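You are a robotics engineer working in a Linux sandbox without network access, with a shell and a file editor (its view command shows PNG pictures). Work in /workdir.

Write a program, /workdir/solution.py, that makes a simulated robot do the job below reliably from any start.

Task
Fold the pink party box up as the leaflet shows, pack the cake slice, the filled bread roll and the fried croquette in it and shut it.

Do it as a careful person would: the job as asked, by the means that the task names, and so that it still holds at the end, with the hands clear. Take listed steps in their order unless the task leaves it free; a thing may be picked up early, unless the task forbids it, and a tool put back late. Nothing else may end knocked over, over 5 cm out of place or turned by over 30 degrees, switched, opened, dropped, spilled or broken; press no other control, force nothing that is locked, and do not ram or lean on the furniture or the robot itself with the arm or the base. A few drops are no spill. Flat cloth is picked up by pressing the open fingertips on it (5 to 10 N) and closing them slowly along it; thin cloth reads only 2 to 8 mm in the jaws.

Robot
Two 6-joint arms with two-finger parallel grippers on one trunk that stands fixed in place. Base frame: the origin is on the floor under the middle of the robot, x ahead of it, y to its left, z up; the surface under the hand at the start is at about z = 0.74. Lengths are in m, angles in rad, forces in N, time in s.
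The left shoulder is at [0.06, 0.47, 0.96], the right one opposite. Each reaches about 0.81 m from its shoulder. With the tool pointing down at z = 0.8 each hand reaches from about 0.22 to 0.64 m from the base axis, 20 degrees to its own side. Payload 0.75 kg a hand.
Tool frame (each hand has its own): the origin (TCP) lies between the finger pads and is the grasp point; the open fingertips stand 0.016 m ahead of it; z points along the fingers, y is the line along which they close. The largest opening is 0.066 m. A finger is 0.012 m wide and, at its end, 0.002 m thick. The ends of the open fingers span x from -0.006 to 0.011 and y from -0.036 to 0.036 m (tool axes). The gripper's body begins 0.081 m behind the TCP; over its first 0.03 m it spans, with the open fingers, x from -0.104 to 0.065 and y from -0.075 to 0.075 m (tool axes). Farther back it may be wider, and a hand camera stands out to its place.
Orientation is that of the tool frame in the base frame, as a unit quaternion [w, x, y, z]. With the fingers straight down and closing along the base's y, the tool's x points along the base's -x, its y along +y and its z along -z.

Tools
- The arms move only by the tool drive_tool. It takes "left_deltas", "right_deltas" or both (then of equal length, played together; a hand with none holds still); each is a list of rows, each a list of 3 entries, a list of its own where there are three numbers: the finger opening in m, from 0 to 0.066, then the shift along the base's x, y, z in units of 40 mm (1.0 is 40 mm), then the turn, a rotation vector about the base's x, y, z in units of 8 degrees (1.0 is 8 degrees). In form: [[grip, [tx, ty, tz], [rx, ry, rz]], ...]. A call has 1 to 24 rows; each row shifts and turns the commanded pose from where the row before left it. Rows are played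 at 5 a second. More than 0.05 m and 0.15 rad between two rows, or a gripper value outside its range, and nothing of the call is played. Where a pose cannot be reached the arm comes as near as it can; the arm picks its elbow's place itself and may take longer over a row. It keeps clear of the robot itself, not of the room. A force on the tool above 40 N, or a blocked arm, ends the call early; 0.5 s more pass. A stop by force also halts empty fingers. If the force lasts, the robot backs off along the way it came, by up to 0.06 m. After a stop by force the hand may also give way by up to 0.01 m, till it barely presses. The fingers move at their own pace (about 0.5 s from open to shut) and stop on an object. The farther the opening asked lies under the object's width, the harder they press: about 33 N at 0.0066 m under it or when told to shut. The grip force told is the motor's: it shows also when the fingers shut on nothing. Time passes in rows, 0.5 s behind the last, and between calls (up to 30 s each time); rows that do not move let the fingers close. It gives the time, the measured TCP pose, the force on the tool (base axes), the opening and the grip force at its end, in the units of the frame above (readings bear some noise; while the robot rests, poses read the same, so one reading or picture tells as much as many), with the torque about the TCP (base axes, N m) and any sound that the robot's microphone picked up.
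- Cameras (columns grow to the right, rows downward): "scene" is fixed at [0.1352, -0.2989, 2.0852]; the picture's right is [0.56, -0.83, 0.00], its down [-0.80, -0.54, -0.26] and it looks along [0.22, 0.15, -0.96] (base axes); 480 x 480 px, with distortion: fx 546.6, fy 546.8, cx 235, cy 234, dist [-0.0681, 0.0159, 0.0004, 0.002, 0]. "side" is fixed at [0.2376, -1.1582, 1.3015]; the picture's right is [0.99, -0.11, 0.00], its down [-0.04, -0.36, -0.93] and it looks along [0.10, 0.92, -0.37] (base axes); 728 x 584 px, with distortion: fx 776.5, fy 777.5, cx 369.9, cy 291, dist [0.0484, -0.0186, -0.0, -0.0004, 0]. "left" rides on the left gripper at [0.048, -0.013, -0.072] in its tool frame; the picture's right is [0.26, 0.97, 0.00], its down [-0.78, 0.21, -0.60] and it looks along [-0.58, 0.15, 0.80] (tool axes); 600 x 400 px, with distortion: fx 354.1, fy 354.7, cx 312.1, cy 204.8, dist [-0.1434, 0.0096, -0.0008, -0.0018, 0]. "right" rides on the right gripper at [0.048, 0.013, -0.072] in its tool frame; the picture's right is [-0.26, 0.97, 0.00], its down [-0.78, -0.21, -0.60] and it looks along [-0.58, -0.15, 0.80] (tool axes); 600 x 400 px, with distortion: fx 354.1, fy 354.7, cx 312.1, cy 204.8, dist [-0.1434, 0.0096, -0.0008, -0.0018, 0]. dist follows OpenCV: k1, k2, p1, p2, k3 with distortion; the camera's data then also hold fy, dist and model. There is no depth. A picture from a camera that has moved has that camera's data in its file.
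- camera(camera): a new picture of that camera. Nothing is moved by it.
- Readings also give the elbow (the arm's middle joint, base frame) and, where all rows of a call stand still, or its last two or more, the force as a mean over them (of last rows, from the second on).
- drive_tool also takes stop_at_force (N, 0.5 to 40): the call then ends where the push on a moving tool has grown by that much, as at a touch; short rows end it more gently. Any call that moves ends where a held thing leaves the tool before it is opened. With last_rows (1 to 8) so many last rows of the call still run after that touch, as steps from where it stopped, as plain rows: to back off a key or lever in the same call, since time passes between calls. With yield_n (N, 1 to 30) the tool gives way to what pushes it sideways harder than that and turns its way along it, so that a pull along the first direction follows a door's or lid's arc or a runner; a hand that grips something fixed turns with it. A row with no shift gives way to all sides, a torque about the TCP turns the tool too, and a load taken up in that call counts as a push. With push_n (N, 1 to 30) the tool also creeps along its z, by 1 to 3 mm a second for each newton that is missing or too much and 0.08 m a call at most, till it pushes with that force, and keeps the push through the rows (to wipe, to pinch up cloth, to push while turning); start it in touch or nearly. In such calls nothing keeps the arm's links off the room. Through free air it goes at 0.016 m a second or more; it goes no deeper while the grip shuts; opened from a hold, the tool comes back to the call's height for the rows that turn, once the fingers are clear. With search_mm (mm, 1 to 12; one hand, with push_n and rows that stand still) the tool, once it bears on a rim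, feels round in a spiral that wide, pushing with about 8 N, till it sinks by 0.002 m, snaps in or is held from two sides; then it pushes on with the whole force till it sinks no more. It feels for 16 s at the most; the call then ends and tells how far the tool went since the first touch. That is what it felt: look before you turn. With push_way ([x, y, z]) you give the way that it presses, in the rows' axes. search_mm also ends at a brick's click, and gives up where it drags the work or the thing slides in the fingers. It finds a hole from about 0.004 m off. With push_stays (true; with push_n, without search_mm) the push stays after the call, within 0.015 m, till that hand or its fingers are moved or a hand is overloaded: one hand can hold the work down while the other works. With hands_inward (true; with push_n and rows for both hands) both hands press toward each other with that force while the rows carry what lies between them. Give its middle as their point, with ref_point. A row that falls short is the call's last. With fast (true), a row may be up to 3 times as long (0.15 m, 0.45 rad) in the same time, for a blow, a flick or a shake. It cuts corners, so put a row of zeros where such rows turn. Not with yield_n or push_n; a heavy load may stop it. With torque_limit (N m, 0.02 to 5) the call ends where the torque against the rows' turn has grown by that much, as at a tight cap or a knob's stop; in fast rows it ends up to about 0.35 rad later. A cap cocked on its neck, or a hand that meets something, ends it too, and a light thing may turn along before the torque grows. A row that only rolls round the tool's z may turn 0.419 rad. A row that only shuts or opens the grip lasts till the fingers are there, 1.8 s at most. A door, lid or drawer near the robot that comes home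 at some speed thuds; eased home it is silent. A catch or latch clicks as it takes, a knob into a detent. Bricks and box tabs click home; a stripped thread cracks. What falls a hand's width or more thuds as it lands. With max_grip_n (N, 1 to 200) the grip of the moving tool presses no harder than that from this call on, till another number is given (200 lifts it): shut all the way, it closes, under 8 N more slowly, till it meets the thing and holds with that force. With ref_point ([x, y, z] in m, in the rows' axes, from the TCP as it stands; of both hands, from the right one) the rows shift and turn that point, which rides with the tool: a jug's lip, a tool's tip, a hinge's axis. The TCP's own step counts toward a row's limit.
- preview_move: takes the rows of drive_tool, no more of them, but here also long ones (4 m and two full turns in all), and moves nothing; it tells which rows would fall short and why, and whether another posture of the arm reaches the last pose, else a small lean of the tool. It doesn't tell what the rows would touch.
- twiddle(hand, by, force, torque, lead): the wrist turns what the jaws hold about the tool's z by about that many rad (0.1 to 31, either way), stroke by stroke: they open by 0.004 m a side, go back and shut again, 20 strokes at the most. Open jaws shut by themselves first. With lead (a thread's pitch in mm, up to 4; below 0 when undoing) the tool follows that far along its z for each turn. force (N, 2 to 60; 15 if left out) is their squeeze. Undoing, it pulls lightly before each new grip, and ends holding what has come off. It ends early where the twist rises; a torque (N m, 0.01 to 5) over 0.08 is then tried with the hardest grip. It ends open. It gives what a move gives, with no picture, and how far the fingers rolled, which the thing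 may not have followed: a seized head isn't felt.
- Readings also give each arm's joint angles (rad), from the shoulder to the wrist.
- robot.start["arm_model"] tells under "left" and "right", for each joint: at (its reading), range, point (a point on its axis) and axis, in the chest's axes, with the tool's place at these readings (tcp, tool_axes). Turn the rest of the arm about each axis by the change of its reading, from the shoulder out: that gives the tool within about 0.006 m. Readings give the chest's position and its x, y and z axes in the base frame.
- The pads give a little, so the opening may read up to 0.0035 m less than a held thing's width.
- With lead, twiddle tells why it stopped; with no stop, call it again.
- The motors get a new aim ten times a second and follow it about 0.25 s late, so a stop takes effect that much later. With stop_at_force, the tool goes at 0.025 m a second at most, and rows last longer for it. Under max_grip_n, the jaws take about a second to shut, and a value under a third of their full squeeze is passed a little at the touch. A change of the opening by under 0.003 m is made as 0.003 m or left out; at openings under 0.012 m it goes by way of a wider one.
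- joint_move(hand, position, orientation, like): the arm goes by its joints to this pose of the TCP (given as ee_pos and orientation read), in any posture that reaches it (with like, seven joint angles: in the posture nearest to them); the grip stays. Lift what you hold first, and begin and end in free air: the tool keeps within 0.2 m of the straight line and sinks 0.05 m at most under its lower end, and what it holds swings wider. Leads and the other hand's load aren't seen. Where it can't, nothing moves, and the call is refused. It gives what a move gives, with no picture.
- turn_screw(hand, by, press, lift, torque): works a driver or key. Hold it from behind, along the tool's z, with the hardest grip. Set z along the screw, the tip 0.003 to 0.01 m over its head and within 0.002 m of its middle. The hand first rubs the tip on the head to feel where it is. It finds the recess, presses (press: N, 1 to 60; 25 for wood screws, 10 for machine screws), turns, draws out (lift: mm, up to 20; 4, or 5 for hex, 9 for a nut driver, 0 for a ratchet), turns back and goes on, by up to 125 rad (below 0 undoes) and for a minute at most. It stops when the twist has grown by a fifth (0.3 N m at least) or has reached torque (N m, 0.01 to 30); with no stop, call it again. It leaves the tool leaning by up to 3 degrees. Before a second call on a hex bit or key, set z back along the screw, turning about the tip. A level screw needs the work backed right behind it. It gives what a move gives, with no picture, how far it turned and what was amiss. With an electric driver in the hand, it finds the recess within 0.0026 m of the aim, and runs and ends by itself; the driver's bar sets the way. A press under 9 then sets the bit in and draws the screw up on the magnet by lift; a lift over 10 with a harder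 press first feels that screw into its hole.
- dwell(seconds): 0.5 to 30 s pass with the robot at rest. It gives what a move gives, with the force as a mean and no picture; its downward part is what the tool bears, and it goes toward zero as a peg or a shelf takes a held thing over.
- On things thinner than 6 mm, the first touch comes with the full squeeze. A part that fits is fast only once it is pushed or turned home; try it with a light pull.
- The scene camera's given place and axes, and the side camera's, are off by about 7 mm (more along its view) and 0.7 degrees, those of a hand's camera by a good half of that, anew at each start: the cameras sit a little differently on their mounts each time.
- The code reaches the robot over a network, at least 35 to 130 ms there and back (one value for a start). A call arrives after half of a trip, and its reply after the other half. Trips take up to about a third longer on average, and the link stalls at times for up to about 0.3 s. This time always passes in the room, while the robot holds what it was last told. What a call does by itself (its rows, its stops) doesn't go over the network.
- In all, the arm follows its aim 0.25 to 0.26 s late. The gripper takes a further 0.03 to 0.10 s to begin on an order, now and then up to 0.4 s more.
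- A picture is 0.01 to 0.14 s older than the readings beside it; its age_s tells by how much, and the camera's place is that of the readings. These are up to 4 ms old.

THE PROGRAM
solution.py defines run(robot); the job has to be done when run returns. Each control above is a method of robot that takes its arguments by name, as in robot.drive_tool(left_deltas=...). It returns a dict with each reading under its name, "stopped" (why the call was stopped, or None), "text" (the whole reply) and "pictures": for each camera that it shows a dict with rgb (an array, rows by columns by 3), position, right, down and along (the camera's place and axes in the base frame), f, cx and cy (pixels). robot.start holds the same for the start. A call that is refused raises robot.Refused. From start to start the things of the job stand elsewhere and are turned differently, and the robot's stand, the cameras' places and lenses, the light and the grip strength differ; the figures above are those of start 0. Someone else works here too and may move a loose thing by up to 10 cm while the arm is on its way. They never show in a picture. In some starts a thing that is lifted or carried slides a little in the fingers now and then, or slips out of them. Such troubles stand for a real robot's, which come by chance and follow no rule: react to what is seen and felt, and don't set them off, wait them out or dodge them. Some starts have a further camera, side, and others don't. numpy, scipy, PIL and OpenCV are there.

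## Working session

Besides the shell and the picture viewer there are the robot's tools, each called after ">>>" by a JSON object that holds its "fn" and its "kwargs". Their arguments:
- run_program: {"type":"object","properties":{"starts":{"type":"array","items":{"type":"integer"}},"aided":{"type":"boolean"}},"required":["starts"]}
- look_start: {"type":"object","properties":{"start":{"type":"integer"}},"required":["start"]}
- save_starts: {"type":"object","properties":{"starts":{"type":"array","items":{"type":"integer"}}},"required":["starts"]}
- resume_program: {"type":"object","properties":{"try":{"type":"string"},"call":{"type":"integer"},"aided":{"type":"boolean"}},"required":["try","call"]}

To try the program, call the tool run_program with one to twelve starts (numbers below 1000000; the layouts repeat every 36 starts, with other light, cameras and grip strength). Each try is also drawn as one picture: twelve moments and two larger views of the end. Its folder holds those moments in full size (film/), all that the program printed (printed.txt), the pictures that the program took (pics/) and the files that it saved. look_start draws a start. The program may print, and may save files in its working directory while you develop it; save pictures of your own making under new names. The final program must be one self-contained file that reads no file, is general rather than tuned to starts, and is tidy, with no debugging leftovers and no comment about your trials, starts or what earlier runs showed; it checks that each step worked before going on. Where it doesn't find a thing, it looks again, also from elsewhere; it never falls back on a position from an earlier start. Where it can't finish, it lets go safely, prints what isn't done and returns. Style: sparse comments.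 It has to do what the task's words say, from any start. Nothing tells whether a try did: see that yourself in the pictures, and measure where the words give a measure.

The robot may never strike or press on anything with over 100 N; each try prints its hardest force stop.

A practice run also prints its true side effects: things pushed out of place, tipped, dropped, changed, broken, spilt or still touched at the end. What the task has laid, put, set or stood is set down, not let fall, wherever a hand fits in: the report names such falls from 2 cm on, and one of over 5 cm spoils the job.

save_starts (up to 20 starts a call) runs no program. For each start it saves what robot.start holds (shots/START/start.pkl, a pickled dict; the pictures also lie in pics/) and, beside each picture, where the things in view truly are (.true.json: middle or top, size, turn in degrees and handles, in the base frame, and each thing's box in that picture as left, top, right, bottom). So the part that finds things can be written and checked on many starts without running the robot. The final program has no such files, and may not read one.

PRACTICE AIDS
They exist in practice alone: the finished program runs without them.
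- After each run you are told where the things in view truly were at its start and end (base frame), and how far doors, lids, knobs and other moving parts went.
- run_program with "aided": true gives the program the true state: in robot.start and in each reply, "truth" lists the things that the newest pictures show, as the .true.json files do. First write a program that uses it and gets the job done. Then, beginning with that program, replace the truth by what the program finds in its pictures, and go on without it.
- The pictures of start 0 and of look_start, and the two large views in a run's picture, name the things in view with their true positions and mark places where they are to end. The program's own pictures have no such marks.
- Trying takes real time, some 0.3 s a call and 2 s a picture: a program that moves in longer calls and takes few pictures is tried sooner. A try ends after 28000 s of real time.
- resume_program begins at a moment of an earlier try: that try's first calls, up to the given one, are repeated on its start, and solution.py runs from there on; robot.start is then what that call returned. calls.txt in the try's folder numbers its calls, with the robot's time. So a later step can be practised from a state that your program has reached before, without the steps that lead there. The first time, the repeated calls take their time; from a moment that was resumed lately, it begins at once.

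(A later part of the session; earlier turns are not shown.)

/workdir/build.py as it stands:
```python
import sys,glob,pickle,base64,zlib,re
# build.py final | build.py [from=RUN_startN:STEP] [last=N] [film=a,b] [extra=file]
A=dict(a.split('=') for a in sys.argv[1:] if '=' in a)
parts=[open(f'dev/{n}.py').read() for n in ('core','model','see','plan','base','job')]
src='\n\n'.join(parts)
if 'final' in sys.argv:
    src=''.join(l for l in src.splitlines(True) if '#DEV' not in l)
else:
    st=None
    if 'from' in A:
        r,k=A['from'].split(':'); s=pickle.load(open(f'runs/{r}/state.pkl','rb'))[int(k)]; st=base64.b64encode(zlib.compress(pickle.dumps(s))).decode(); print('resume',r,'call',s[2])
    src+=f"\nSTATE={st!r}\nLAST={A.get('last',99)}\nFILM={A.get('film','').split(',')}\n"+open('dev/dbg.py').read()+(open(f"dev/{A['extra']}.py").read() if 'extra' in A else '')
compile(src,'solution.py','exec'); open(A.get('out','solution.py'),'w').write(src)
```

```bash
cd /workdir; cat dev/base.py
```

```text
class Bench(Motion):
    """Keeps track of the box and the foods, and moves them about the table."""
    SPOTS = {'base': [(0, 15), (0, -30)], 'back': [(0, 90)], 'lid': [(0, 165), (0, 230)], 'front': [(0, -100)], 'inner': [(0, -165)],
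             ('side', 1): [(105, 0)], ('side', -1): [(-105, 0)]}

    def __init__(self, robot, start):
        super().__init__(robot, start)
        self.estimate, self.table, self.white, self.foods = Estimate(), None, {}, {}
        self.outcomes, self.attempt, self.locked = [{}], 0, False

    @property
    def box(self):
        return self.estimate.box

    @property
    def angles(self):
        return self.estimate.angles

    def raised(self):
        return [name for name, (R, _) in panel_frames(self.angles).items() if R[2, 2] < 0.99]

    def things(self, box, but=()):
        """Points on the raised panels and on the foods, were the box in that pose."""
        now = self.box
        foods = [now.carried(box, f.points) if f.inside(now) else f.points for f in self.foods.values() if f.kind not in but]
        return np.vstack([panel_points(box, self.angles, [name for name in self.raised() if name not in but]), *foods])

    def move(self, goals):
        top = max(panel_points(self.box, {**self.angles, **angles}, PANELS)[:, 2].max() for angles in self.outcomes)
        self.travel(goals, max(top - TABLE + 28, 90))

    def parked(self, arm, y=480):
        return np.array([300, y * arm.side, TABLE + 200]), down(X), OPEN

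    def picture(self, arm=None):
        name = arm.name if arm else 'scene'
        picture = self.estimate.place(Picture(self.robot.camera(camera=name)['pictures'][name], arm))
        if name not in self.white:
            self.white[name] = picture.table_colour()
        picture.balance(self.white[name])
        return picture

    def explain(self, pictures, shift):
        """Fit the likeliest outcome of the last step to the pictures. Gives how many rim samples agree and how many don't."""
        fits = []
        for angles in self.outcomes:
            estimate = copy.deepcopy(self.estimate)
            estimate.loosen(Estimate.BOX, (shift, shift, shift / 3))
            estimate.loosen(np.r_[Estimate.OFFSET['left'], Estimate.OFFSET['right']], 0.04 * D)
            estimate.loosen(Estimate.FOLDS, np.where(np.abs(estimate.x[Estimate.FOLDS]) > 5, shift / 5, 0))
            estimate.fold(angles)
            agree, differ = np.sum([estimate.fit(picture) for picture in pictures], 0)
            fits.append((agree / 15 - differ - 12 * bool(fits), agree, differ, estimate))
        _, agree, differ, estimate = max(fits, key=lambda fit: fit[0])
        self.fits = fits  #DEV
        if agree > 3 * differ:
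            self.estimate, self.outcomes = estimate, [{}]
            for arm in self.arms:
                arm.correct(estimate.x[Estimate.OFFSET[arm.name]])
        return agree, differ

    def views(self, arm, target, height):
        """The poses from which the arm's camera sees the target between the fingers."""
        options = []
        for bulk in range(0, 360, 30):
            for way, deg in [(0, 0)] + [(way, deg) for way in range(0, 360, 45) for deg in (17, 34)]:
                R = lean(heading(way), deg) @ down(heading(bulk))
                ray = R @ (-sin(22), 0, cos(22))
                p = target + ray * (height - 88 * R[2, 2]) / ray[2] - R @ (45, 0, -88)
                if p[0] > 270 and p[1] * arm.side > -200:
                    options.append(Option(arm, [(p, R, OPEN)], bulk=heading(bulk)).rate(self.table, [np.zeros((0, 3))]))
        return [o for o in options if o.margin > 14]

    def lookout(self, arm, target):
        wanted = target + (-70, 190 * arm.side, 0)
        options = [o for o in self.views(arm, target, 220) if (o.p - target)[1] * arm.side > 130]
        if not options:
            return self.parked(arm)
        return min(options, key=lambda o: np.linalg.norm((o.p - wanted)[:2]) - 150 * o.bulk @ heading(-30 * arm.side)).poses[0]

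    def find_box(self, picture, yaws):
        score, *pose = self.estimate.search(picture, yaws)
        if score > 0.4:
            self.estimate.put(Estimate.BOX, pose, (12, 12, 3))
            self.estimate.fit(picture)
        return score > 0.4

    def inspect(self, shift=5):
        """Look the box over with all cameras, and search for it if it isn't as expected."""
        self.let_go()
        for attempt in range(4):
            self.move({arm: self.lookout(arm, self.box(0, 40)) for arm in self.arms})
            pictures = [self.picture(), self.picture(self.left), self.picture(self.right)]
            worked, (agree, differ) = self.outcomes[0], self.explain(pictures, shift)
            if agree > 3 * differ:
                for name in LEAVES:
                    if name in worked:
                        self.estimate.measure(pictures, name)
                return
            if attempt:
                self.move({arm: self.parked(arm, 400 + 60 * attempt) for arm in self.arms})
                pictures = [self.picture()]
            self.find_box(pictures[0], self.box.yaw + np.arange(-45, 46, 3))
        raise Trouble('the box is not found')

    def confirm(self, planned, *arms):
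        """Check from where the hands are that the box still lies as planned, and refine its pose."""
        agree, differ = self.explain([self.picture(arm) for arm in arms], 4)
        if agree <= 3 * differ + 20:
            agree, differ = self.explain([self.picture()], 4)
        if 0 < differ >= agree / 3 or not self.box.near(planned, 14, 5):
            raise Trouble('the box has moved')

    def calibrate(self):
        """Look at the blank in postures far apart until the cameras' places on the hands are known."""
        for arm, other in (self.arms, self.arms[::-1]):
            options = self.views(arm, self.box(0, 30), 110)
            joints, taken = np.array([arm.kin.inverse(o.p, o.R) for o in options]) * [1, 1, 1, 1, 1, 0.4], []
            while options and len(taken) < 7 and self.estimate.P.diagonal()[Estimate.CAMERA[arm.name][:3]].max() > 1.2:
                taken.append(np.linalg.norm(joints[:, None] - (joints[taken] if taken else joints.mean(0)), axis=2).min(1).argmax())
                self.move({arm: options[taken[-1]].poses[0], other: self.parked(other)})
                self.explain([self.picture(arm)], 0)

    def survey(self):
        """Find the blank, the table and the foods, and calibrate the arms and cameras on the blank."""
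        self.estimate, self.table = Estimate(), None
        for y in (480, 600, 330):
            self.move({arm: self.parked(arm, y) for arm in self.arms})
            picture = self.picture()
            if self.find_box(picture, range(-180, 180, 4)):
                break
        else:
            raise Trouble('the blank is not found')
        self.table = Table(picture, self.estimate.silhouette(picture, self.estimate.x)[0])
        self.inspect(0)
        self.calibrate()
        self.move({arm: self.parked(arm) for arm in self.arms})
        agree, differ = self.explain([self.picture()], 0)
        if agree <= 8 * differ:
            raise Trouble('the blank has moved')
        self.table = Table(picture, self.estimate.silhouette(picture, self.estimate.x)[0])
        self.find_foods()

    def find_foods(self):
        found, spots = {}, [(x, y) for y in (-250, -80, -380) for x in (350, 520)]
        for spot in [None, *spots]:
            if spot:
                options = self.views(self.right, np.r_[spot, TABLE], 200)
                self.move({self.left: self.parked(self.left), self.right: max(options, key=lambda o: -o.R[2, 2]).poses[0]})
            else:
                self.move({arm: self.parked(arm, 560) for arm in self.arms})
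            for picture in [self.picture()] + ([self.picture(self.right)] if spot else []):
                found = {**{f.kind: f for f in find_foods(picture, self.table)}, **found}
            if len(found) == len(Food.SIZES):
                self.foods = found
                return
        raise Trouble('not found: ' + ', '.join(kind for kind in Food.SIZES if kind not in found))

    def approach(self, options, planned):
        """Bring the hands to just over their first poses, checking on the way that the box is still there."""
        height = max(max(o.p[2] for o in options) - TABLE + 30, self.things(planned)[:, 2].max(initial=0) - TABLE + 28, 90)
        goals = {o.arm: (o.arm.above(o.p, o.R, height), o.R, o.grip) for o in options}
        self.move({arm: goals.get(arm) or self.parked(arm) for arm in self.arms})
        self.confirm(planned, *goals)
        self.go({o.arm: [at(planned.carried(self.box, o.p) + Z * 15)] for o in options}, step=25, free=True)

    def press(self, spots, force):
        self.go({arm: [at(p + Z * 5, step=6), at(p - Z, push=-Z * 3, step=3)] for arm, p in spots.items()})
        if any(arm.tip[2] > p[2] + 7 for arm, p in spots.items()):
            raise Trouble('something is in the way of the fingers')
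        self.go({arm: [at(arm.tip, push=-Z * force)] for arm in spots})

    def footing(self, box):
        """The margin that the box leaves to the table's edge, the leaflet and the foods beside it."""
        points = panel_points(box, self.angles, PANELS)
        beside = [f.gap(points) - 8 for f in self.foods.values() if not f.inside(self.box)]
        return min(box(*MIDDLE)[0] - self.table.near - 22, self.table.room(points), *beside)

    def draggers(self, goal):
        """Rated ways for a hand to press on the flat card and go along with it to that pose."""
        box, half, options = self.box, self.box.towards(goal, 0.5), []
        things = [self.things(box), self.things(goal)]
        spots = [(*spot, 3) for name, spots in self.SPOTS.items() if name not in self.raised() for spot in spots]
        for arm, spot, deg, bulk in product(self.arms, spots, (20, 34), (0, 60, -60)):
            R = lean(heading(home(arm, half(*spot))), deg) @ down(heading(bulk))
            poses = [(b(*spot), b.R @ half.R.T @ R, 0) for b in (box, goal)]
            options.append(Option(arm, poses, deg / 10 + abs(bulk) / 30 + np.linalg.norm(spot - MIDDLE) / 60, spot=np.array(spot),
                                  margin=min(p[0] for p, _, _ in poses) - self.table.near, shared=1, graze=9).rate(self.table, things))
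        return options

    def pinches(self, *boxes):
        """Ways to take an upright side between the pads, with the box in each of these poses."""
        sides, height = [s for s in (1, -1) if self.angles['side', s] > 70], 44 if self.locked else 32
        return [Option(arm, [(box(s * 84, y, height), lean(box.y, tilt) @ down(box.y * bulk), 48) for box in boxes],
                       abs(y) / 10 + abs(tilt) / 10, side=s)
                for s, arm, y, tilt, bulk in product(sides, self.arms, (0, -20, 20), range(-36, 37, 12), (-1, 1))]

    def pinch(self, option, planned):
        """Take a side; this also stands it upright, while the box slides to suit the fingers."""
        self.go({option.arm: [at(planned.carried(self.box, option.p) - self.box.x * 2.5 * option.side, step=8)]})
        self.shut(option.arm, 20)
        if not 0.7 < option.arm.width < 7:
            raise Trouble('the side is not held')
        self.estimate.fold({('side', option.side): 90}, 2)

    def pull(self, option, goal):
        box, arm = self.box, option.arm
        self.approach([option], box)
        self.pinch(option, box)
        start, p, R = self.box, arm.tip, arm.R
        self.estimate.put(Estimate.BOX, np.r_[goal.c[:2], goal.yaw], (8, 8, 3))
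        self.go({arm: [at(start.carried(b, p), b.R @ start.R.T @ R) for b in (start.towards(goal, 0.5), goal)]}, step=12)

    def slide(self, hands, goal):
        box = self.box
        self.approach(hands, box)
        path = [self.box.towards(goal, t) for t in np.linspace(0, 1, 5)]
        self.press({o.arm: path[0](*o.spot) for o in hands}, 7)
        self.estimate.put(Estimate.BOX, np.r_[goal.c[:2], goal.yaw], (12, 12, 4 if len(hands) == 2 else 10))
        ways = {o.arm: [at(np.r_[b(*o.spot)[:2], o.arm.tip[2]], b.R @ box.R.T @ o.R, step=10,
                           push=5 * unit(b(*o.spot) - a(*o.spot) + 1e-6) - Z * 7) for a, b in zip(path, path[1:])] for o in hands}
        self.go({o.arm: ways[o.arm] + [at(push=-Z * 7), at(), at(goal(*o.spot) + Z * 20, step=10)] for o in hands})

    def mover(self, goal):
        """How to get the box towards that pose: by a side, or flat under the fingertips, where it takes both hands to turn it."""
        def apart(a, b):
            return (a.arm is self.left and np.linalg.norm(a.spot - b.spot) >= 135
                    and min((p[0] - q[0])[1] for p, q in zip(a.poses, b.poses)) > 90)

        box = self.box
        for part in (goal, box.towards(goal, 0.5)):
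            for o in ranked(o.rate(self.table, [self.things(box), self.things(part)]) for o in self.pinches(box, part))[:1]:
                if o.margin > 3:
                    self.note('drag', part, o.margin, [o])  #DEV
                    return partial(self.pull, o, part)
        for part in (goal, box.towards(goal, 0.5), centred(goal(*MIDDLE), box.yaw)):
            options = self.draggers(part)
            margin, *hands = choose(options, options, apart, lambda o: o)
            if margin > 0:
                self.note('drag', part, margin, hands)  #DEV
                return partial(self.slide, hands, part)
        for o in ranked(options):
            if np.linalg.norm(o.spot - MIDDLE) < 120 and o.margin > 0:
                self.note('drag', part, o.margin, [o])  #DEV
                return partial(self.slide, [o], part)
        raise Trouble('the box is out of reach')

    def drag(self, goal):
        """Move the box towards that pose; a wide turn is made in parts, where there is room for it."""
        box = self.box
        spin = wrap(goal.yaw - box.yaw)
        if abs(spin) > 55:
            hubs = np.linspace((400, 80, TABLE), (280, 80, TABLE), 13)
            hub = next((p for p in hubs if self.table.room(p[None]) > 268), hubs[-1])
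            goal = centred(hub, box.yaw + 45 * np.sign(spin) * (np.linalg.norm(box(*MIDDLE) - hub) < 45))
        elif min(self.table.room(panel_points(box.towards(goal, t), self.angles, PANELS)) for t in (0.25, 0.5, 0.75)) < -8:
            goal = centred(goal(*MIDDLE), box.yaw)
        self.mover(goal)()
        for kind, food in self.foods.items():
            if food.inside(box):
                self.foods[kind] = Food(kind, box.carried(self.box, food.centre), self.box.R @ box.R.T @ food.axis)
        self.inspect(0)

    def plan(self, box, step, least):
        """step(box) gives the worker's and the holder's options, the worked panels, and angles that these pass through."""
        if self.footing(box) <= least:
            return -np.inf, None, None
        workers, holders, worked, states = step(box)
        riders = [name for name in states[-1] if name not in worked]
        things, now = self.things(box, worked + riders), panel_points(box, self.angles, worked + riders)
        last = np.vstack([things, panel_points(box, {**self.angles, **states[-1]}, riders)])
        swept = np.vstack([things] + [panel_points(box, {**self.angles, **angles}, worked + riders) for angles in states])
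        margin, worker, holder = choose([o.rate(self.table, [things, things, last], now, least) for o in workers], holders,
                                        lambda a, b: a.line == b.line, lambda o: o.rate(self.table, [swept], now, least), least)
        return min(margin, self.footing(box)), worker, holder

    def arrange(self, step, usual):
        """Drag the box to where a step can be done, at or near its usual pose; gives the hands' options there."""
        goal, wanted = None, 4
        for _ in range(14):
            margin, *hands = self.plan(self.box, step, wanted) if self.box.near(usual, 90, 17) else [-np.inf]
            if margin > wanted:
                self.note('plan', self.box, margin, hands)  #DEV
                return hands
            if goal:
                wanted -= 2 * (self.box.near(goal, 20, 8) and wanted > -6)
                self.drag(goal)
                continue
            best = -7
            for dx, dy, spin in sorted(np.mgrid[-60:61:20, -40:41:40, -10:11:10].reshape(3, -1).T, key=lambda d: np.linalg.norm(d * (1, 1, 3))):
                pose = Pose(usual.c[0] + dx, usual.c[1] + dy, usual.yaw + spin)
                margin = self.plan(pose, step, best + 1)[0]
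                if margin > best + 1:
                    best, goal = margin, pose
                if best >= 10:
                    break
            self.note('goal', goal, best, [])  #DEV
            if not goal:
                break
            wanted = min(wanted, best - 3)
        raise Trouble('no place is found for the next step')

    def engage(self, step, usual, force=20):
        """Hold the box down with one hand and bring the other to its place; gives that one's option."""
        worker, holder = self.arrange(step, usual)
        planned = self.box
        self.approach([worker, holder], planned)
        if holder.grip:
            self.pinch(holder, planned)
        else:
            self.press({holder.arm: planned.carried(self.box, holder.p)}, force)
        self.confirm(planned, worker.arm)
        return worker

    def grasps(self, food, askew):
        """Ways to take a food: the fingertips' place, the hand's orientation, the width between the pads and a cost."""
        ways = {'cake slice': [(90, 42, 0), (0, 54, 6)], 'croquette': [(90, 24, 0), (60, 28, 8), (120, 28, 8), (0, 58, 14)],
                'bread roll': [(a, 51, 0) for a in range(0, 180, 30)]}[food.kind]
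        for angle, width, cost in ways:
            for flip in (0, 180) if askew or not cost else ():
                closing = rot(Z, angle + flip) @ food.axis
                for tilt in (0, 12, -12, 24, -24, 33, -33, 40, -40):
                    R = rot(closing, tilt) @ frame(-Z, closing)
                    p = food.centre + Z * food.height / 2 + R[:, 2] * (food.height / 2 - food.height / 4 - 3 * sin(abs(tilt))) / cos(tilt)
                    yield p, R, width, cost + abs(tilt) / 8 + max(-(R @ (-sin(22), 0, cos(22)))[2] * -20 + 15, 0)

    def carry(self, kind, options, height, before_placing):
        """Take a food to another place with the right hand. options(food) gives the rated ways."""
        arm, planned = self.right, None
        for _ in range(3):
            ways = [o for o in ranked(options(self.foods[kind])) if o.margin > -4]
            if not ways:
                raise Trouble(f'no way is found to move the {kind}')
            close = [o for o in ways if planned and np.linalg.norm(o.p - planned.p) < 25 and np.trace(o.R @ planned.R.T) > 2.8]
            o = (close or ways)[0]
            if close and o.merit > ways[0].merit - 8:
                break
            o = ways[0]
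            planned = o
            self.move({arm: (o.p - o.R[:, 2] * 75 + o.R[:, 0] * 12, o.R, OPEN), self.left: self.lookout(self.left, self.box(0, 60))})
            seen = [f for f in find_foods(self.picture(arm), self.table, o.p[:2], (70, 70), 1) if f.kind == kind]
            if not seen:
                raise Trouble(f'the {kind} has moved')
            self.foods[kind] = min(seen, key=lambda f: np.linalg.norm(f.centre - o.p))
        else:
            raise Trouble(f'the {kind} keeps moving')
        self.note('carry', o.place, o.margin, [o])  #DEV
        (p, R, grip), (p1, R1, grip1) = o.poses
        self.go({arm: [at(p - R[:, 2] * 35, R, grip)]}, step=20, free=True)
        self.go({arm: [at(p, step=8)]})
        try:
            self.shut(arm, 4)
            held = arm.width
            if not o.width - 14 < held < o.width + 6:
                raise Trouble(f'the {kind} is not held well')
            self.go({arm: [at(p + Z * height, step=12), at(p1 + Z * height, R1)]}, step=20, free=True)
            p1 = before_placing(p1)
            self.go({arm: [at(p1 + Z * height), at(p1 + Z * min(height, 15), step=12), at(p1, step=5)]})
            if arm.width < held - 7:
                raise Trouble(f'the {kind} has slipped')
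        except Trouble:
            if arm.width > 15:
                self.go({arm: [at(np.r_[arm.tip[:2], p[2] + height]), at(p + Z * height, R), at(p + Z * 2, step=10)]}, step=20)
            self.open(arm, OPEN)
            raise
        self.open(arm, grip1)
        self.go({arm: [at(p1 - R1[:, 2] * 30, step=10), at(p1 - R1[:, 2] * 75 + Z * 10), at(p1 - R1[:, 2] * 75 + R1[:, 0] * 12 + Z * 10, grip=OPEN)]})
        seen = [f for f in find_foods(self.picture(arm), self.table, p1[:2], (70, 70), 1) if f.kind == kind]
        if not seen:
            raise Trouble(f'the {kind} is not where it was put')
        self.foods[kind] = seen[0]

    def transfers(self, food, places, floor, askew):
        """Rated options that take the food to one of these places, each a Food with a cost."""
        things, options = [self.things(self.box, [food.kind])], []
        for p, R, width, cost in self.grasps(food, askew):
            for place, extra in places:
                spin = frame(Z, place.axis) @ frame(Z, R[:, 0] * [1, 1, 0] if food.kind == 'bread roll' else food.axis).T
                poses = [(p, R, min(width + 20, OPEN)), (place.centre + spin @ (p - food.centre) + Z * floor, spin @ R, min(width + 7, OPEN))]
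                options.append(Option(self.right, poses, cost + extra, width=width, place=place).rate(self.table, things))
        return options
```

```bash
cd /workdir; cat dev/job.py; python3 build.py
```

```text
def arc(hinge, out, deg, r, t=0):
    """The point r from the crease and t outside the middle of a panel folded by deg."""
    return hinge + (out * cos(deg) + Z * sin(deg)) * r + (out * sin(deg) - Z * cos(deg)) * t


def on_roll(box, angles, r):
    return on_panel(box, 'inner', dict(zip(('front', 'top', 'inner'), angles)), 0, -131.5 - r)


def on_lid(box, angles, r, x=0, inside=0):
    return on_panel(box, 'lid', dict(zip(('back', 'lid'), angles)), x, 124.6 + r, inside)


def ear_way(box, s, e, R, start, peak=155, r=45, grip=40):
    """Waypoints that roll the outer fingertip round an ear's crease, low down so that the side stays upright."""
    u, v = box.x * s, box.y * e
    hinge = box(s * 84, e * 63.2, 17)
    corners = [R @ (k, np.sign(R[:, 1] @ u) * t, 0) for k in (-6, 6) for t in (0, 2)]
    way, p, angles = [], None, np.linspace(peak, start - 4, 13)
    for a, b in zip(angles, np.r_[angles[1:], start - 14]):
        n = u * cos((a + b) / 2) + v * sin((a + b) / 2)
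        corner = min(corners, key=lambda c: c @ n) * [1, 1, 0]
        if p is None:
            p = hinge + (v * cos(a) - u * sin(a)) * r + n * 1.5 - corner
        way.append(at(p + pad(R, u, grip), R, grip, push=-n * (a + 30) / 130))
        p = hinge + rot(Z, (b - a) * s * e) @ (p + corner - hinge) - corner
    return [at(way[-1][0] + u * 12 - v * 8, R, grip)] + way[::-1]


def roll_way(box, R):
    """Waypoints for the inner finger to curl the front over the ears, while the outer one comes to back the wall."""
    out, way = -box.y, []
    for front, curl in ((35, 16), (48, 28), (60, 40), (69, 50), (75, 62), (79, 76), (82, 90), (85, 104), (87, 118), (89, 132),
                        (90, 146), (90, 160), (90, 172)):
        angles, total = (front, curl / 2, curl / 2), front + curl
        if total < 112:
            p = on_roll(box, angles, 56.5) - Z * 17 + out * 9
        else:
            p = on_roll(box, angles, 43) + out * 2 * (total < 180) + Z * 6 * abs(R[2, 0])
        grip = min(OPEN, (box(0, -68) - p) @ out + np.interp(total, (185, 215), (24, 0))) if total > 170 else OPEN
        way.append(at(p - pad(R, out, grip), R, grip, push=arc(0, out, min(total, 190), 0, -np.interp(total, (60, 180, 230), (1, 4, 3)))))
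    return [at(way[0][0] + out * 20, R, OPEN)] + way


def wing_way(box):
    """Waypoints that lift the lid by its near wing and so crease the back wall."""
    return [at(on_lid(box, angles, 68, -72, 26), lean(-box.y, sum(angles) * 0.38) @ down(box.y), 0)
            for angles in ((0, 0), (10, 4), (25, 8), (45, 12), (66, 12))]


def lid_way(box, path, depth=-1.5, force=1.5):
    """Waypoints for the inner finger to push the lid over, while the other one backs the rear wall."""
    R, way = lean(box.y, 38) @ down(box.x), []
    for angles in path:
        if angles[0] < 65:
            p, push = on_lid(box, angles, 124) - Z * 30 - box.y * 4, -box.y * force
        else:
            inward = arc(0, box.y, sum(angles), 0, -1)
            p, push = on_lid(box, angles, 50 / sin(max(angles[1], 58))) + inward * depth, inward * force
        way.append(at(p + pad(R, -box.y), R, OPEN, push))
    return way


class Job(Bench):
    FAR_SIDE, WALLS, LID, SHUT = Pose(360, 135, 12), Pose(418, 60, 2), Pose(408, -125, 2), Pose(385, 10, 0)
    SLOTS = {'cake slice': (42, -7), 'bread roll': (-43, -5), 'croquette': (0, 40)}
    ASIDE = -255

    def holds(self, spots):
        """Ways to press on one of these spots with shut fingers."""
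        return [Option(a, [(p, lean(heading(home(a, p) + way), deg) @ down(heading(home(a, p) + bulk)), 0)], cost + deg / 10,
                       line=line, graze=6, margin=p[0] - self.table.near)
                for a in self.arms for line, p, cost in spots
                for way, deg in [(0, 10)] + [(way, deg) for way in (-60, -30, 0, 30, 60) for deg in (22, 34)]
                for bulk in (50, 95, 140, 180, 220, 265, 310)]

    def pushers(self, hinges, out, length, last):
        """Ways to push a panel's edge with the pad of the outer finger, up to last(hinge)."""
        along, options = np.cross(Z, out), []
        for arm, (line, hinge), tilt, tip_in, bulk in product(self.arms, hinges, (-30, -20, -10, 10, 20, 30), (12, 17), (-1, 1)):
            R = rot(Z, (20, 12, 26)[self.attempt % 3] * np.sign(tilt)) @ lean(along, tilt) @ lean(out, tip_in) @ down(along * bulk)
            tips = (arc(hinge, out, 0, length + 10), OPEN), (arc(hinge, out, 90, length - 14), 59), last(hinge)
            poses = [(p + pad(R, out, grip), R, grip) for p, grip in tips]
            inset = (hinge + out * length)[0] - self.table.near
            options.append(Option(arm, poses, abs(line) / 20 + abs(tilt) / 10 + (17 - tip_in) / 3,
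                                  line=line, reach=555, margin=max(inset - 14, -inset - 4)))
        return options

    def lift_edge(self, arm, hinge, out, length, top):
        """Lift a panel off the table by the friction on its edge, so that it stays ajar. Gives the felt crease."""
        edge, force = arc(hinge, out, 0, length, 1.5), (10, 13, 8)[self.attempt % 3]
        self.go({arm: [at(edge + out * 10 + Z * 3, step=5), at(edge + out * 10, push=-Z * 2.5, step=3),
                       at(edge, push=-Z * 2.5 - out * 3, step=4), at(push=-Z * 2.5 - out * force)]})
        miss = arm.tip - edge
        felt = hinge + out * np.clip(miss @ out + 2, -8, 8) + Z * np.clip(miss[2], -4, 4)
        self.go({arm: [at(push=-Z * k - out * force) for k in (1.2, 0)] +
                      [at(arc(hinge, out, a, length, 1.5), push=-out * force) for a in (2, 6, *np.linspace(14, top, 4))]})
        self.go({arm: [at(arc(felt, out, top * 0.6, length + 6, 1.5)), at(arc(felt, out, 0, length + 8, -4), step=8)]})
        return felt

    def fold_over(self, worker, name, hinge, out, length, top, hold):
        """Lift a panel, get beneath it, and hold it folded to top so that it springs back to where it should stand."""
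        arm, R = worker.arm, worker.R
        hinge = hinge + pad(R, out) + Z * 6 * abs(R[2, 0])
        if self.angles[name] < 12:
            hinge = self.lift_edge(arm, hinge, out, length, 42)

        def over(a, push):
            grip = np.interp(a, (80, 150), (OPEN, 16))
            return at(arc(hinge, out, a, length - 14, 1.5) + pad(R, out, grip - OPEN), grip=grip, push=arc(0, out, a, 0, -push))

        way = [at(arc(hinge, out, 0, length + 6, 1.5) + Z * 2, step=4), at(arc(hinge, out, 0, length - 1, 1.5) + Z * 2, push=-out * 3, step=4)]
        way += [at(arc(hinge, out, a, length, 1.5) + R[:, 2] * 12, push=-out * 5) for a in range(18, 72, 9)]
        self.go({arm: way + [over(a, np.interp(a, (140, 170), (4, 11))) for a in np.linspace(80, top, 9)]}, hold=hold)
        self.go({arm: [over(a, 0) for a in np.linspace(top - 10, 80, 4)] +
                      [at(arc(hinge, out, 72, length - 5, 3)), at(arc(hinge, out, 76, length + 20, 3))]})

    def fold_side(self, s):
        side, ears, lines = ('side', s), [('ear', s, 1), ('ear', s, -1)], (-45, 0, 45)

        def step(box):
            out = box.x * s
            return (self.pushers([(y, box(s * 81.5, y, 1.5)) for y in lines], out, 58.2, lambda c: (arc(c, out, 165, 44), 16)),
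                    self.holds([(y, box(-s * 50, y + d, 3), abs(d) / 5) for y in lines for d in (-20, 0, 20) if abs(y + d) < 50]),
                    [side], [{side: 135}, {side: 160, **dict.fromkeys(ears, -77)}])

        worker = self.engage(step, self.FAR_SIDE if s > 0 else self.WALLS)
        self.outcomes = [{side: a, **dict.fromkeys(ears, e)} for a, e in ((92, -35), (92, -15), (60, -15), (20, 0), (0, 0))]
        self.fold_over(worker, side, self.box(s * 81.5, worker.line, 1.5), self.box.x * s, 58.2, 167, 30)

    def fold_ear(self, s, e):
        ear = 'ear', s, e

        def step(box):
            options = []
            for arm, tilt, bulk in product(self.arms, (24, 30), (-1, 1)):
                way = ear_way(box, s, e, lean(box.y * e, tilt) @ down(box.y * bulk), self.angles[ear])
                options.append(Option(arm, [way[i][:3] for i in (0, 4, 9, -1)], abs(tilt - 28) / 10, reach=580))
            return (options, self.holds([(0, box(-s * x, -e * y, 3), y / 10) for x in (0, 25, 50) for y in (-20, 0, 20, 40)]),
                    [('side', s), ear], [{ear: a} for a in (45, 90, 135)])

        worker = self.engage(step, self.WALLS)
        self.outcomes = [{('side', s): 82, ear: a} for a in (87, self.angles[ear])]
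        arm, way = worker.arm, ear_way(self.box, s, e, worker.R, min(self.angles[ear], 70))
        self.go({arm: way}, hold=12)
        self.go({arm: [at(*point[:3]) for point in way[-2:-7:-1]] + [at(way[-6][0] + Z * 70)]})

    def raise_front(self):
        def step(box):
            return (self.pushers([(0, box(0, -128, 1.5))], -box.y, 60, lambda _: (on_roll(box, (82, 28, 28), 44), OPEN)),
                    self.pinches(box), ['front', 'top', 'inner'], [dict(front=70, top=25, inner=25)])

        worker = self.engage(step, self.WALLS)
        sides = {('side', s): self.angles['side', s] - 2 for s in (1, -1)}
        self.outcomes = [dict(front=a, top=b, inner=b) | sides for a, b in ((41, 10), (15, 8), (0, 8), (0, 0))]
        arm, R, box, out = worker.arm, worker.R, self.box, -self.box.y
        hinge = self.lift_edge(arm, box(0, -128, 1.5) + pad(R, out) + Z * 6 * abs(R[2, 0]), out, 60, 52)
        shift = hinge - box(0, -128, 1.5)
        way = [at(arc(hinge, out, 0, 66, 1.5) + Z * 2, step=4), at(arc(hinge, out, 0, 58, 1.5) + Z * 2, push=-out * 2, step=4)]
        way += [at(on_roll(box, a, 56.5) + shift + R[:, 2] * 12, push=-out * 2) for a in ((3, 10, 10), (8, 15, 15), (15, 19, 19), (25, 22, 22), (37, 24, 24))]
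        way += [at(on_roll(box, a, 44) + shift, push=-out * 2) for a in ((50, 25, 25), (62, 26, 26), (72, 27, 27), (82, 28, 28))]
        self.go({arm: way}, hold=2)
        self.go({arm: [at(on_roll(box, a, 44) + shift) for a in ((62, 22, 22), (45, 16, 16))] + [at(on_roll(box, (30, 10, 10), 70) + shift + Z * 20)]})

    def square_side(self, s):
        box, things = self.box, [self.things(self.box)]
        options = ranked(o.rate(self.table, things) for o in self.pinches(box) if o.side == s)
        if not options:
            raise Trouble('a side is out of reach')
        self.note('square', box, options[0].margin, options[:1])  #DEV
        self.approach(options[:1], box)
        self.pinch(options[0], box)
        self.inspect()

    def roll_front(self):
        """Curl the front over the ears, then squeeze and rock the double wall until its tabs click into their slots."""
        def step(box):
            options = []
            for arm, tilt, bulk in product(self.arms, (-20, -10, 0, 10, 20), (-1, 1)):
                way = roll_way(box, lean(box.x, tilt) @ down(box.x * bulk))
                options.append(Option(arm, [way[i][:3] for i in (0, 8, -1)], abs(tilt) / 10, reach=570))
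            return options, self.pinches(box), ['front', 'top', 'inner', ('ear', 1, -1), ('ear', -1, -1)], [dict(front=90, top=45, inner=45)]

        for s in (1, -1):
            if self.attempt or self.angles['side', s] < 87:
                self.square_side(s)
        worker = self.engage(step, self.WALLS)
        self.outcomes = [dict(front=a, top=b, inner=c) for a, b, c in ((90, 90, 90), (50, 30, 70), (47, 12, 45), (45, 12, 12))]
        arm, R, box, clicks = worker.arm, worker.R, self.box, self.clicks
        self.go({arm: roll_way(box, R)})
        for _ in range(4):
            self.go({arm: [at(grip=32), at(box(0, -59, 14), lean(box.y, -7) @ R, step=6)]})
            self.shut(arm, 200)
            for tilt in (0, 7):
                self.go({arm: [at(R=lean(box.y, tilt) @ R)]}, hold=1)
            self.locked = arm.width < 12 and self.clicks > clicks
            self.open(arm, 30)
            self.go({arm: [at(R=R)]})
            if self.locked:
                del self.outcomes[1:]
                self.estimate.fold({name: 90 for s in (-1, 1) for name in (('side', s), ('ear', s, -1))}, 1)
                self.go({arm: [at(box(0, -63, 85)), at(box(0, -60, 80), grip=0)]}, hold=2, free=True)
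                self.go({arm: [at(box(0, -60, 61), push=-Z * 20, step=5)]}, hold=2)
                self.go({arm: [at(), at(box(0, -63, 85))]})
                break

    def fold_wing(self, s):
        wing = 'wing', s

        def step(box):
            out = box.x * s
            return (self.pushers([(0, box(s * 77.2, 201, 1.5))], out, 49.8, lambda c: (arc(c, out, 165, 36), 16)),
                    self.holds([(0, box(-s * x, 201 + d, 3), abs(d) / 5 + (55 - x) / 10) for x in (25, 40, 55) for d in (-20, 0, 20)]),
                    [wing], [{wing: 135}])

        worker = self.engage(step, self.LID)
        self.outcomes = [{wing: a} for a in (98, 60, 20, 0)]
        self.fold_over(worker, wing, self.box(s * 77.2, 201, 1.5), self.box.x * s, 49.8, 163, 25)

    def fold_flap(self):
        """Only part way: the flap's spring against the front wall is what keeps the lid shut."""
        def step(box):
            lines = (-30, 0, 30)
            return (self.pushers([(x, box(x, 247.1, 1.5)) for x in lines], box.y, 49.6, lambda c: (arc(c, box.y, 120, 36), 38)),
                    self.holds([(x, box(x + d, y, 3), abs(d) / 5) for x in lines for d in (-15, 0, 15) for y in (135, 150)]),
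                    ['flap'], [{'flap': 120}])

        worker = self.engage(step, self.LID)
        self.outcomes = [{'flap': a} for a in (70, 45, 20, 0)]
        self.fold_over(worker, 'flap', self.box(worker.line, 247.1, 1.5), self.box.y, 49.6, 118, 25)

    def set_aside(self, kind):
        food, table = self.foods[kind], self.table
        others = [f for f in self.foods.values() if f is not food]
        taken = np.vstack([panel_points(self.box, self.angles, PANELS)] + [f.points for f in others])
        spots = [np.array([x, y, TABLE]) for x in range(260, 561, 20) for y in range(self.ASIDE - 25, -460, -20)
                 if x > table.near + 50 and y > table.right + 50]
        spots = [p for p in spots if table.room(p[None]) > 70 and np.linalg.norm((taken - p)[:, :2], axis=1).min() > 62]
        if not spots:
            raise Trouble(f'no room is found for the {kind}')
        spot = min(spots, key=lambda p: np.linalg.norm(p - food.centre) + 2 * max(p[0] - 500, 0))
        places = [(Food(kind, spot, heading(a)), abs(sin(a)) * 4) for a in range(0, 360, 45)]
        clear = all(f.gap(np.linspace(food.centre, spot, 30)) > 48 for f in others)
        self.carry(kind, lambda food: self.transfers(food, places, 1, True), 14 if clear else 42, lambda p: p)

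    def packed(self, kind):
        x, y, _ = ((self.foods[kind].points - self.box.c) @ self.box.R).T
        return np.abs(x).max() < 71 and -48 < y.min() and y.max() < 60

    def pack(self, kind):
        self.arrange(self.lid_step, self.SHUT)
        box, others = self.box, [f for f in self.foods.values() if f.kind != kind]
        places = [(Food(kind, box(*np.add(self.SLOTS[kind], (x, y))), box.x * way), np.hypot(x, y) / 2)
                  for way in (1, -1) for x in (0, -7, 7) for y in (0, -5, 5)]
        places = [(place, cost) for place, cost in places if all(f.gap(place.points) > 5 for f in others)]

        def aim(p):
            self.confirm(box, self.left)
            return box.carried(self.box, p)

        self.carry(kind, lambda food: self.transfers(food, places, 5, False), 76, aim)

    def raise_back(self):
        def step(box):
            way = wing_way(box)
            return ([Option(self.left, [(*way[0][:2], 36), way[2][:3], way[-1][:3]])],
                    self.holds([(0, box(x, y, 3), x / 10) for x in (0, 25) for y in (-10, 10)]),
                    ['back', 'lid', 'flap', ('wing', 1), ('wing', -1)], [{'back': 70}])

        arm = self.engage(step, self.SHUT).arm
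        self.outcomes = [dict(back=a, lid=b) for a, b in ((26, 0), (10, 15), (0, 0))]
        way = wing_way(self.box)
        self.go({arm: [at(way[0][0], step=8)]})
        self.shut(arm, 6)
        self.go({arm: way}, step=15, hold=20)
        self.go({arm: [way[-2]]})
        self.open(arm, 30)
        self.go({arm: [at(arm.tip - arm.R[:, 2] * 70)]})

    def lid_step(self, box):
        R = lean(-box.y, 36) @ down(box.x)
        low = min((R @ (x, y, 0) for x in (-6, 6) for y in (-2, 2)), key=lambda corner: corner[2])
        way = lid_way(box, ((25, 0), (62, 10), (90, 90)))
        return ([Option(self.left, [point[:3] for point in way], shared=2)],
                [Option(self.right, [(box(0, -61.5, 61) - low * [0, 1, 1], R, 0)])], list(PANELS), [{}])

    def shut_lid(self):
        worker, holder = self.arrange(self.lid_step, self.SHUT)
        arm, other, planned = worker.arm, holder.arm, self.box
        self.approach([holder], planned)
        self.press({other: planned.carried(self.box, holder.p)}, 8)
        self.confirm(planned, other)
        self.outcomes = [dict(back=a, lid=b, flap=c) for a, b, c in ((88, 92, 87), (85, 75, 75), (59, 54, 60), (50, 25, 65), (26, 5, 70))]
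        box, out = self.box, self.box.y
        p, R, grip, *_ = lid_way(box, [(25, 0)])[0]
        self.travel({arm: (p + out * 25, R, grip)}, 210)
        self.go({arm: lid_way(box, ((25, 5), (45, 5), (62, 10), (70, 10), (85, 14), (90, 25), (90, 40), (90, 53)))})
        self.go({other: [at(other.tip), at(other.tip + Z * 5 - out * 2, step=3), at(box(0, -105, 80))]})
        self.go({arm: lid_way(box, [(90, 61)]), other: [at(box(0, -105, 125)), at(box(0, -73, 135))]})
        self.go({other: [at(box(0, y, z), push=out * 2, step=8) for y, z in ((-63, 105), (-51, 92))]})
        for y, z, lid in ((-52, 82, 66), (-54, 71, 76)):
            self.go({other: [at(box(0, y, z), push=out * 2, step=8)], arm: lid_way(box, [(90, lid)], 2, 4)})
        self.go({other: [at(box(0, -100, 92))]})
        self.go({arm: lid_way(box, ((90, 83), (90, 90)), 2, 4)})
        self.go({other: [at(box(0, -40, 92)), at(box(0, -40, 62), push=-Z * 4, step=6)]}, hold=10)
        self.go({arm: [at(arm.tip + Z * 60 + out * 10, step=10)], other: [at(other.tip), at(other.tip + Z * 60, step=10)]})

    def steps(self):
        """What is to be done: its name, how, and whether it is done."""
        def folded(name, least):
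            return lambda: self.angles[name] > least

        steps = [('find the things', self.survey, lambda: bool(self.foods))]
        steps += [('clear the table', lambda: self.set_aside(min(self.in_the_way(), key=lambda f: f.centre[1]).kind), lambda: not self.in_the_way())]
        steps += [('fold up a side', partial(self.fold_side, s), folded(('side', s), 75)) for s in (1, -1)]
        steps += [('fold in an ear', partial(self.fold_ear, s, e), folded(('ear', s, e), 76 - 6 * e)) for e in (1, -1) for s in (1, -1)]
        steps += [('raise the front', self.raise_front, folded('front', 25)),
                  ('lock the front wall', self.roll_front, lambda: self.locked and self.angles['front'] > 80)]
        steps += [('fold a wing of the lid', partial(self.fold_wing, s), folded(('wing', s), 80)) for s in (1, -1)]
        steps += [('fold the flap of the lid', self.fold_flap, folded('flap', 55))]
        steps += [('raise the back wall', self.raise_back, lambda: self.angles['back'] + self.angles['lid'] > 18)]
        steps += [('pack the ' + kind, partial(self.pack, kind), partial(self.packed, kind)) for kind in self.SLOTS]
        return steps + [('shut the lid', self.shut_lid, lambda: self.angles['back'] + self.angles['lid'] > 172)]

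    def in_the_way(self):
        return [f for f in self.foods.values() if f.centre[1] > self.ASIDE]

    def see_through(self, action, done):
        troubles = 0
        for self.attempt in range(8):
            if done() or troubles > 4:
                break
            try:
                action()
                if self.outcomes != [{}]:
                    self.inspect()
            except Trouble as trouble:
                print('trying again:', trouble)
                troubles += 1
                self.recover()
        return done()

    def recover(self):
        try:
            self.let_go()
            if self.foods:
                self.inspect()
                self.find_foods()
        except Trouble as trouble:
            print('while looking again:', trouble)


def run(robot):
    job = Job(robot, robot.start)
    steps = job.steps()
    while steps and job.see_through(*steps[0][1:]):
        steps.pop(0)
    if steps:
        print('not done:', ', '.join(name for name, _, _ in steps))
```

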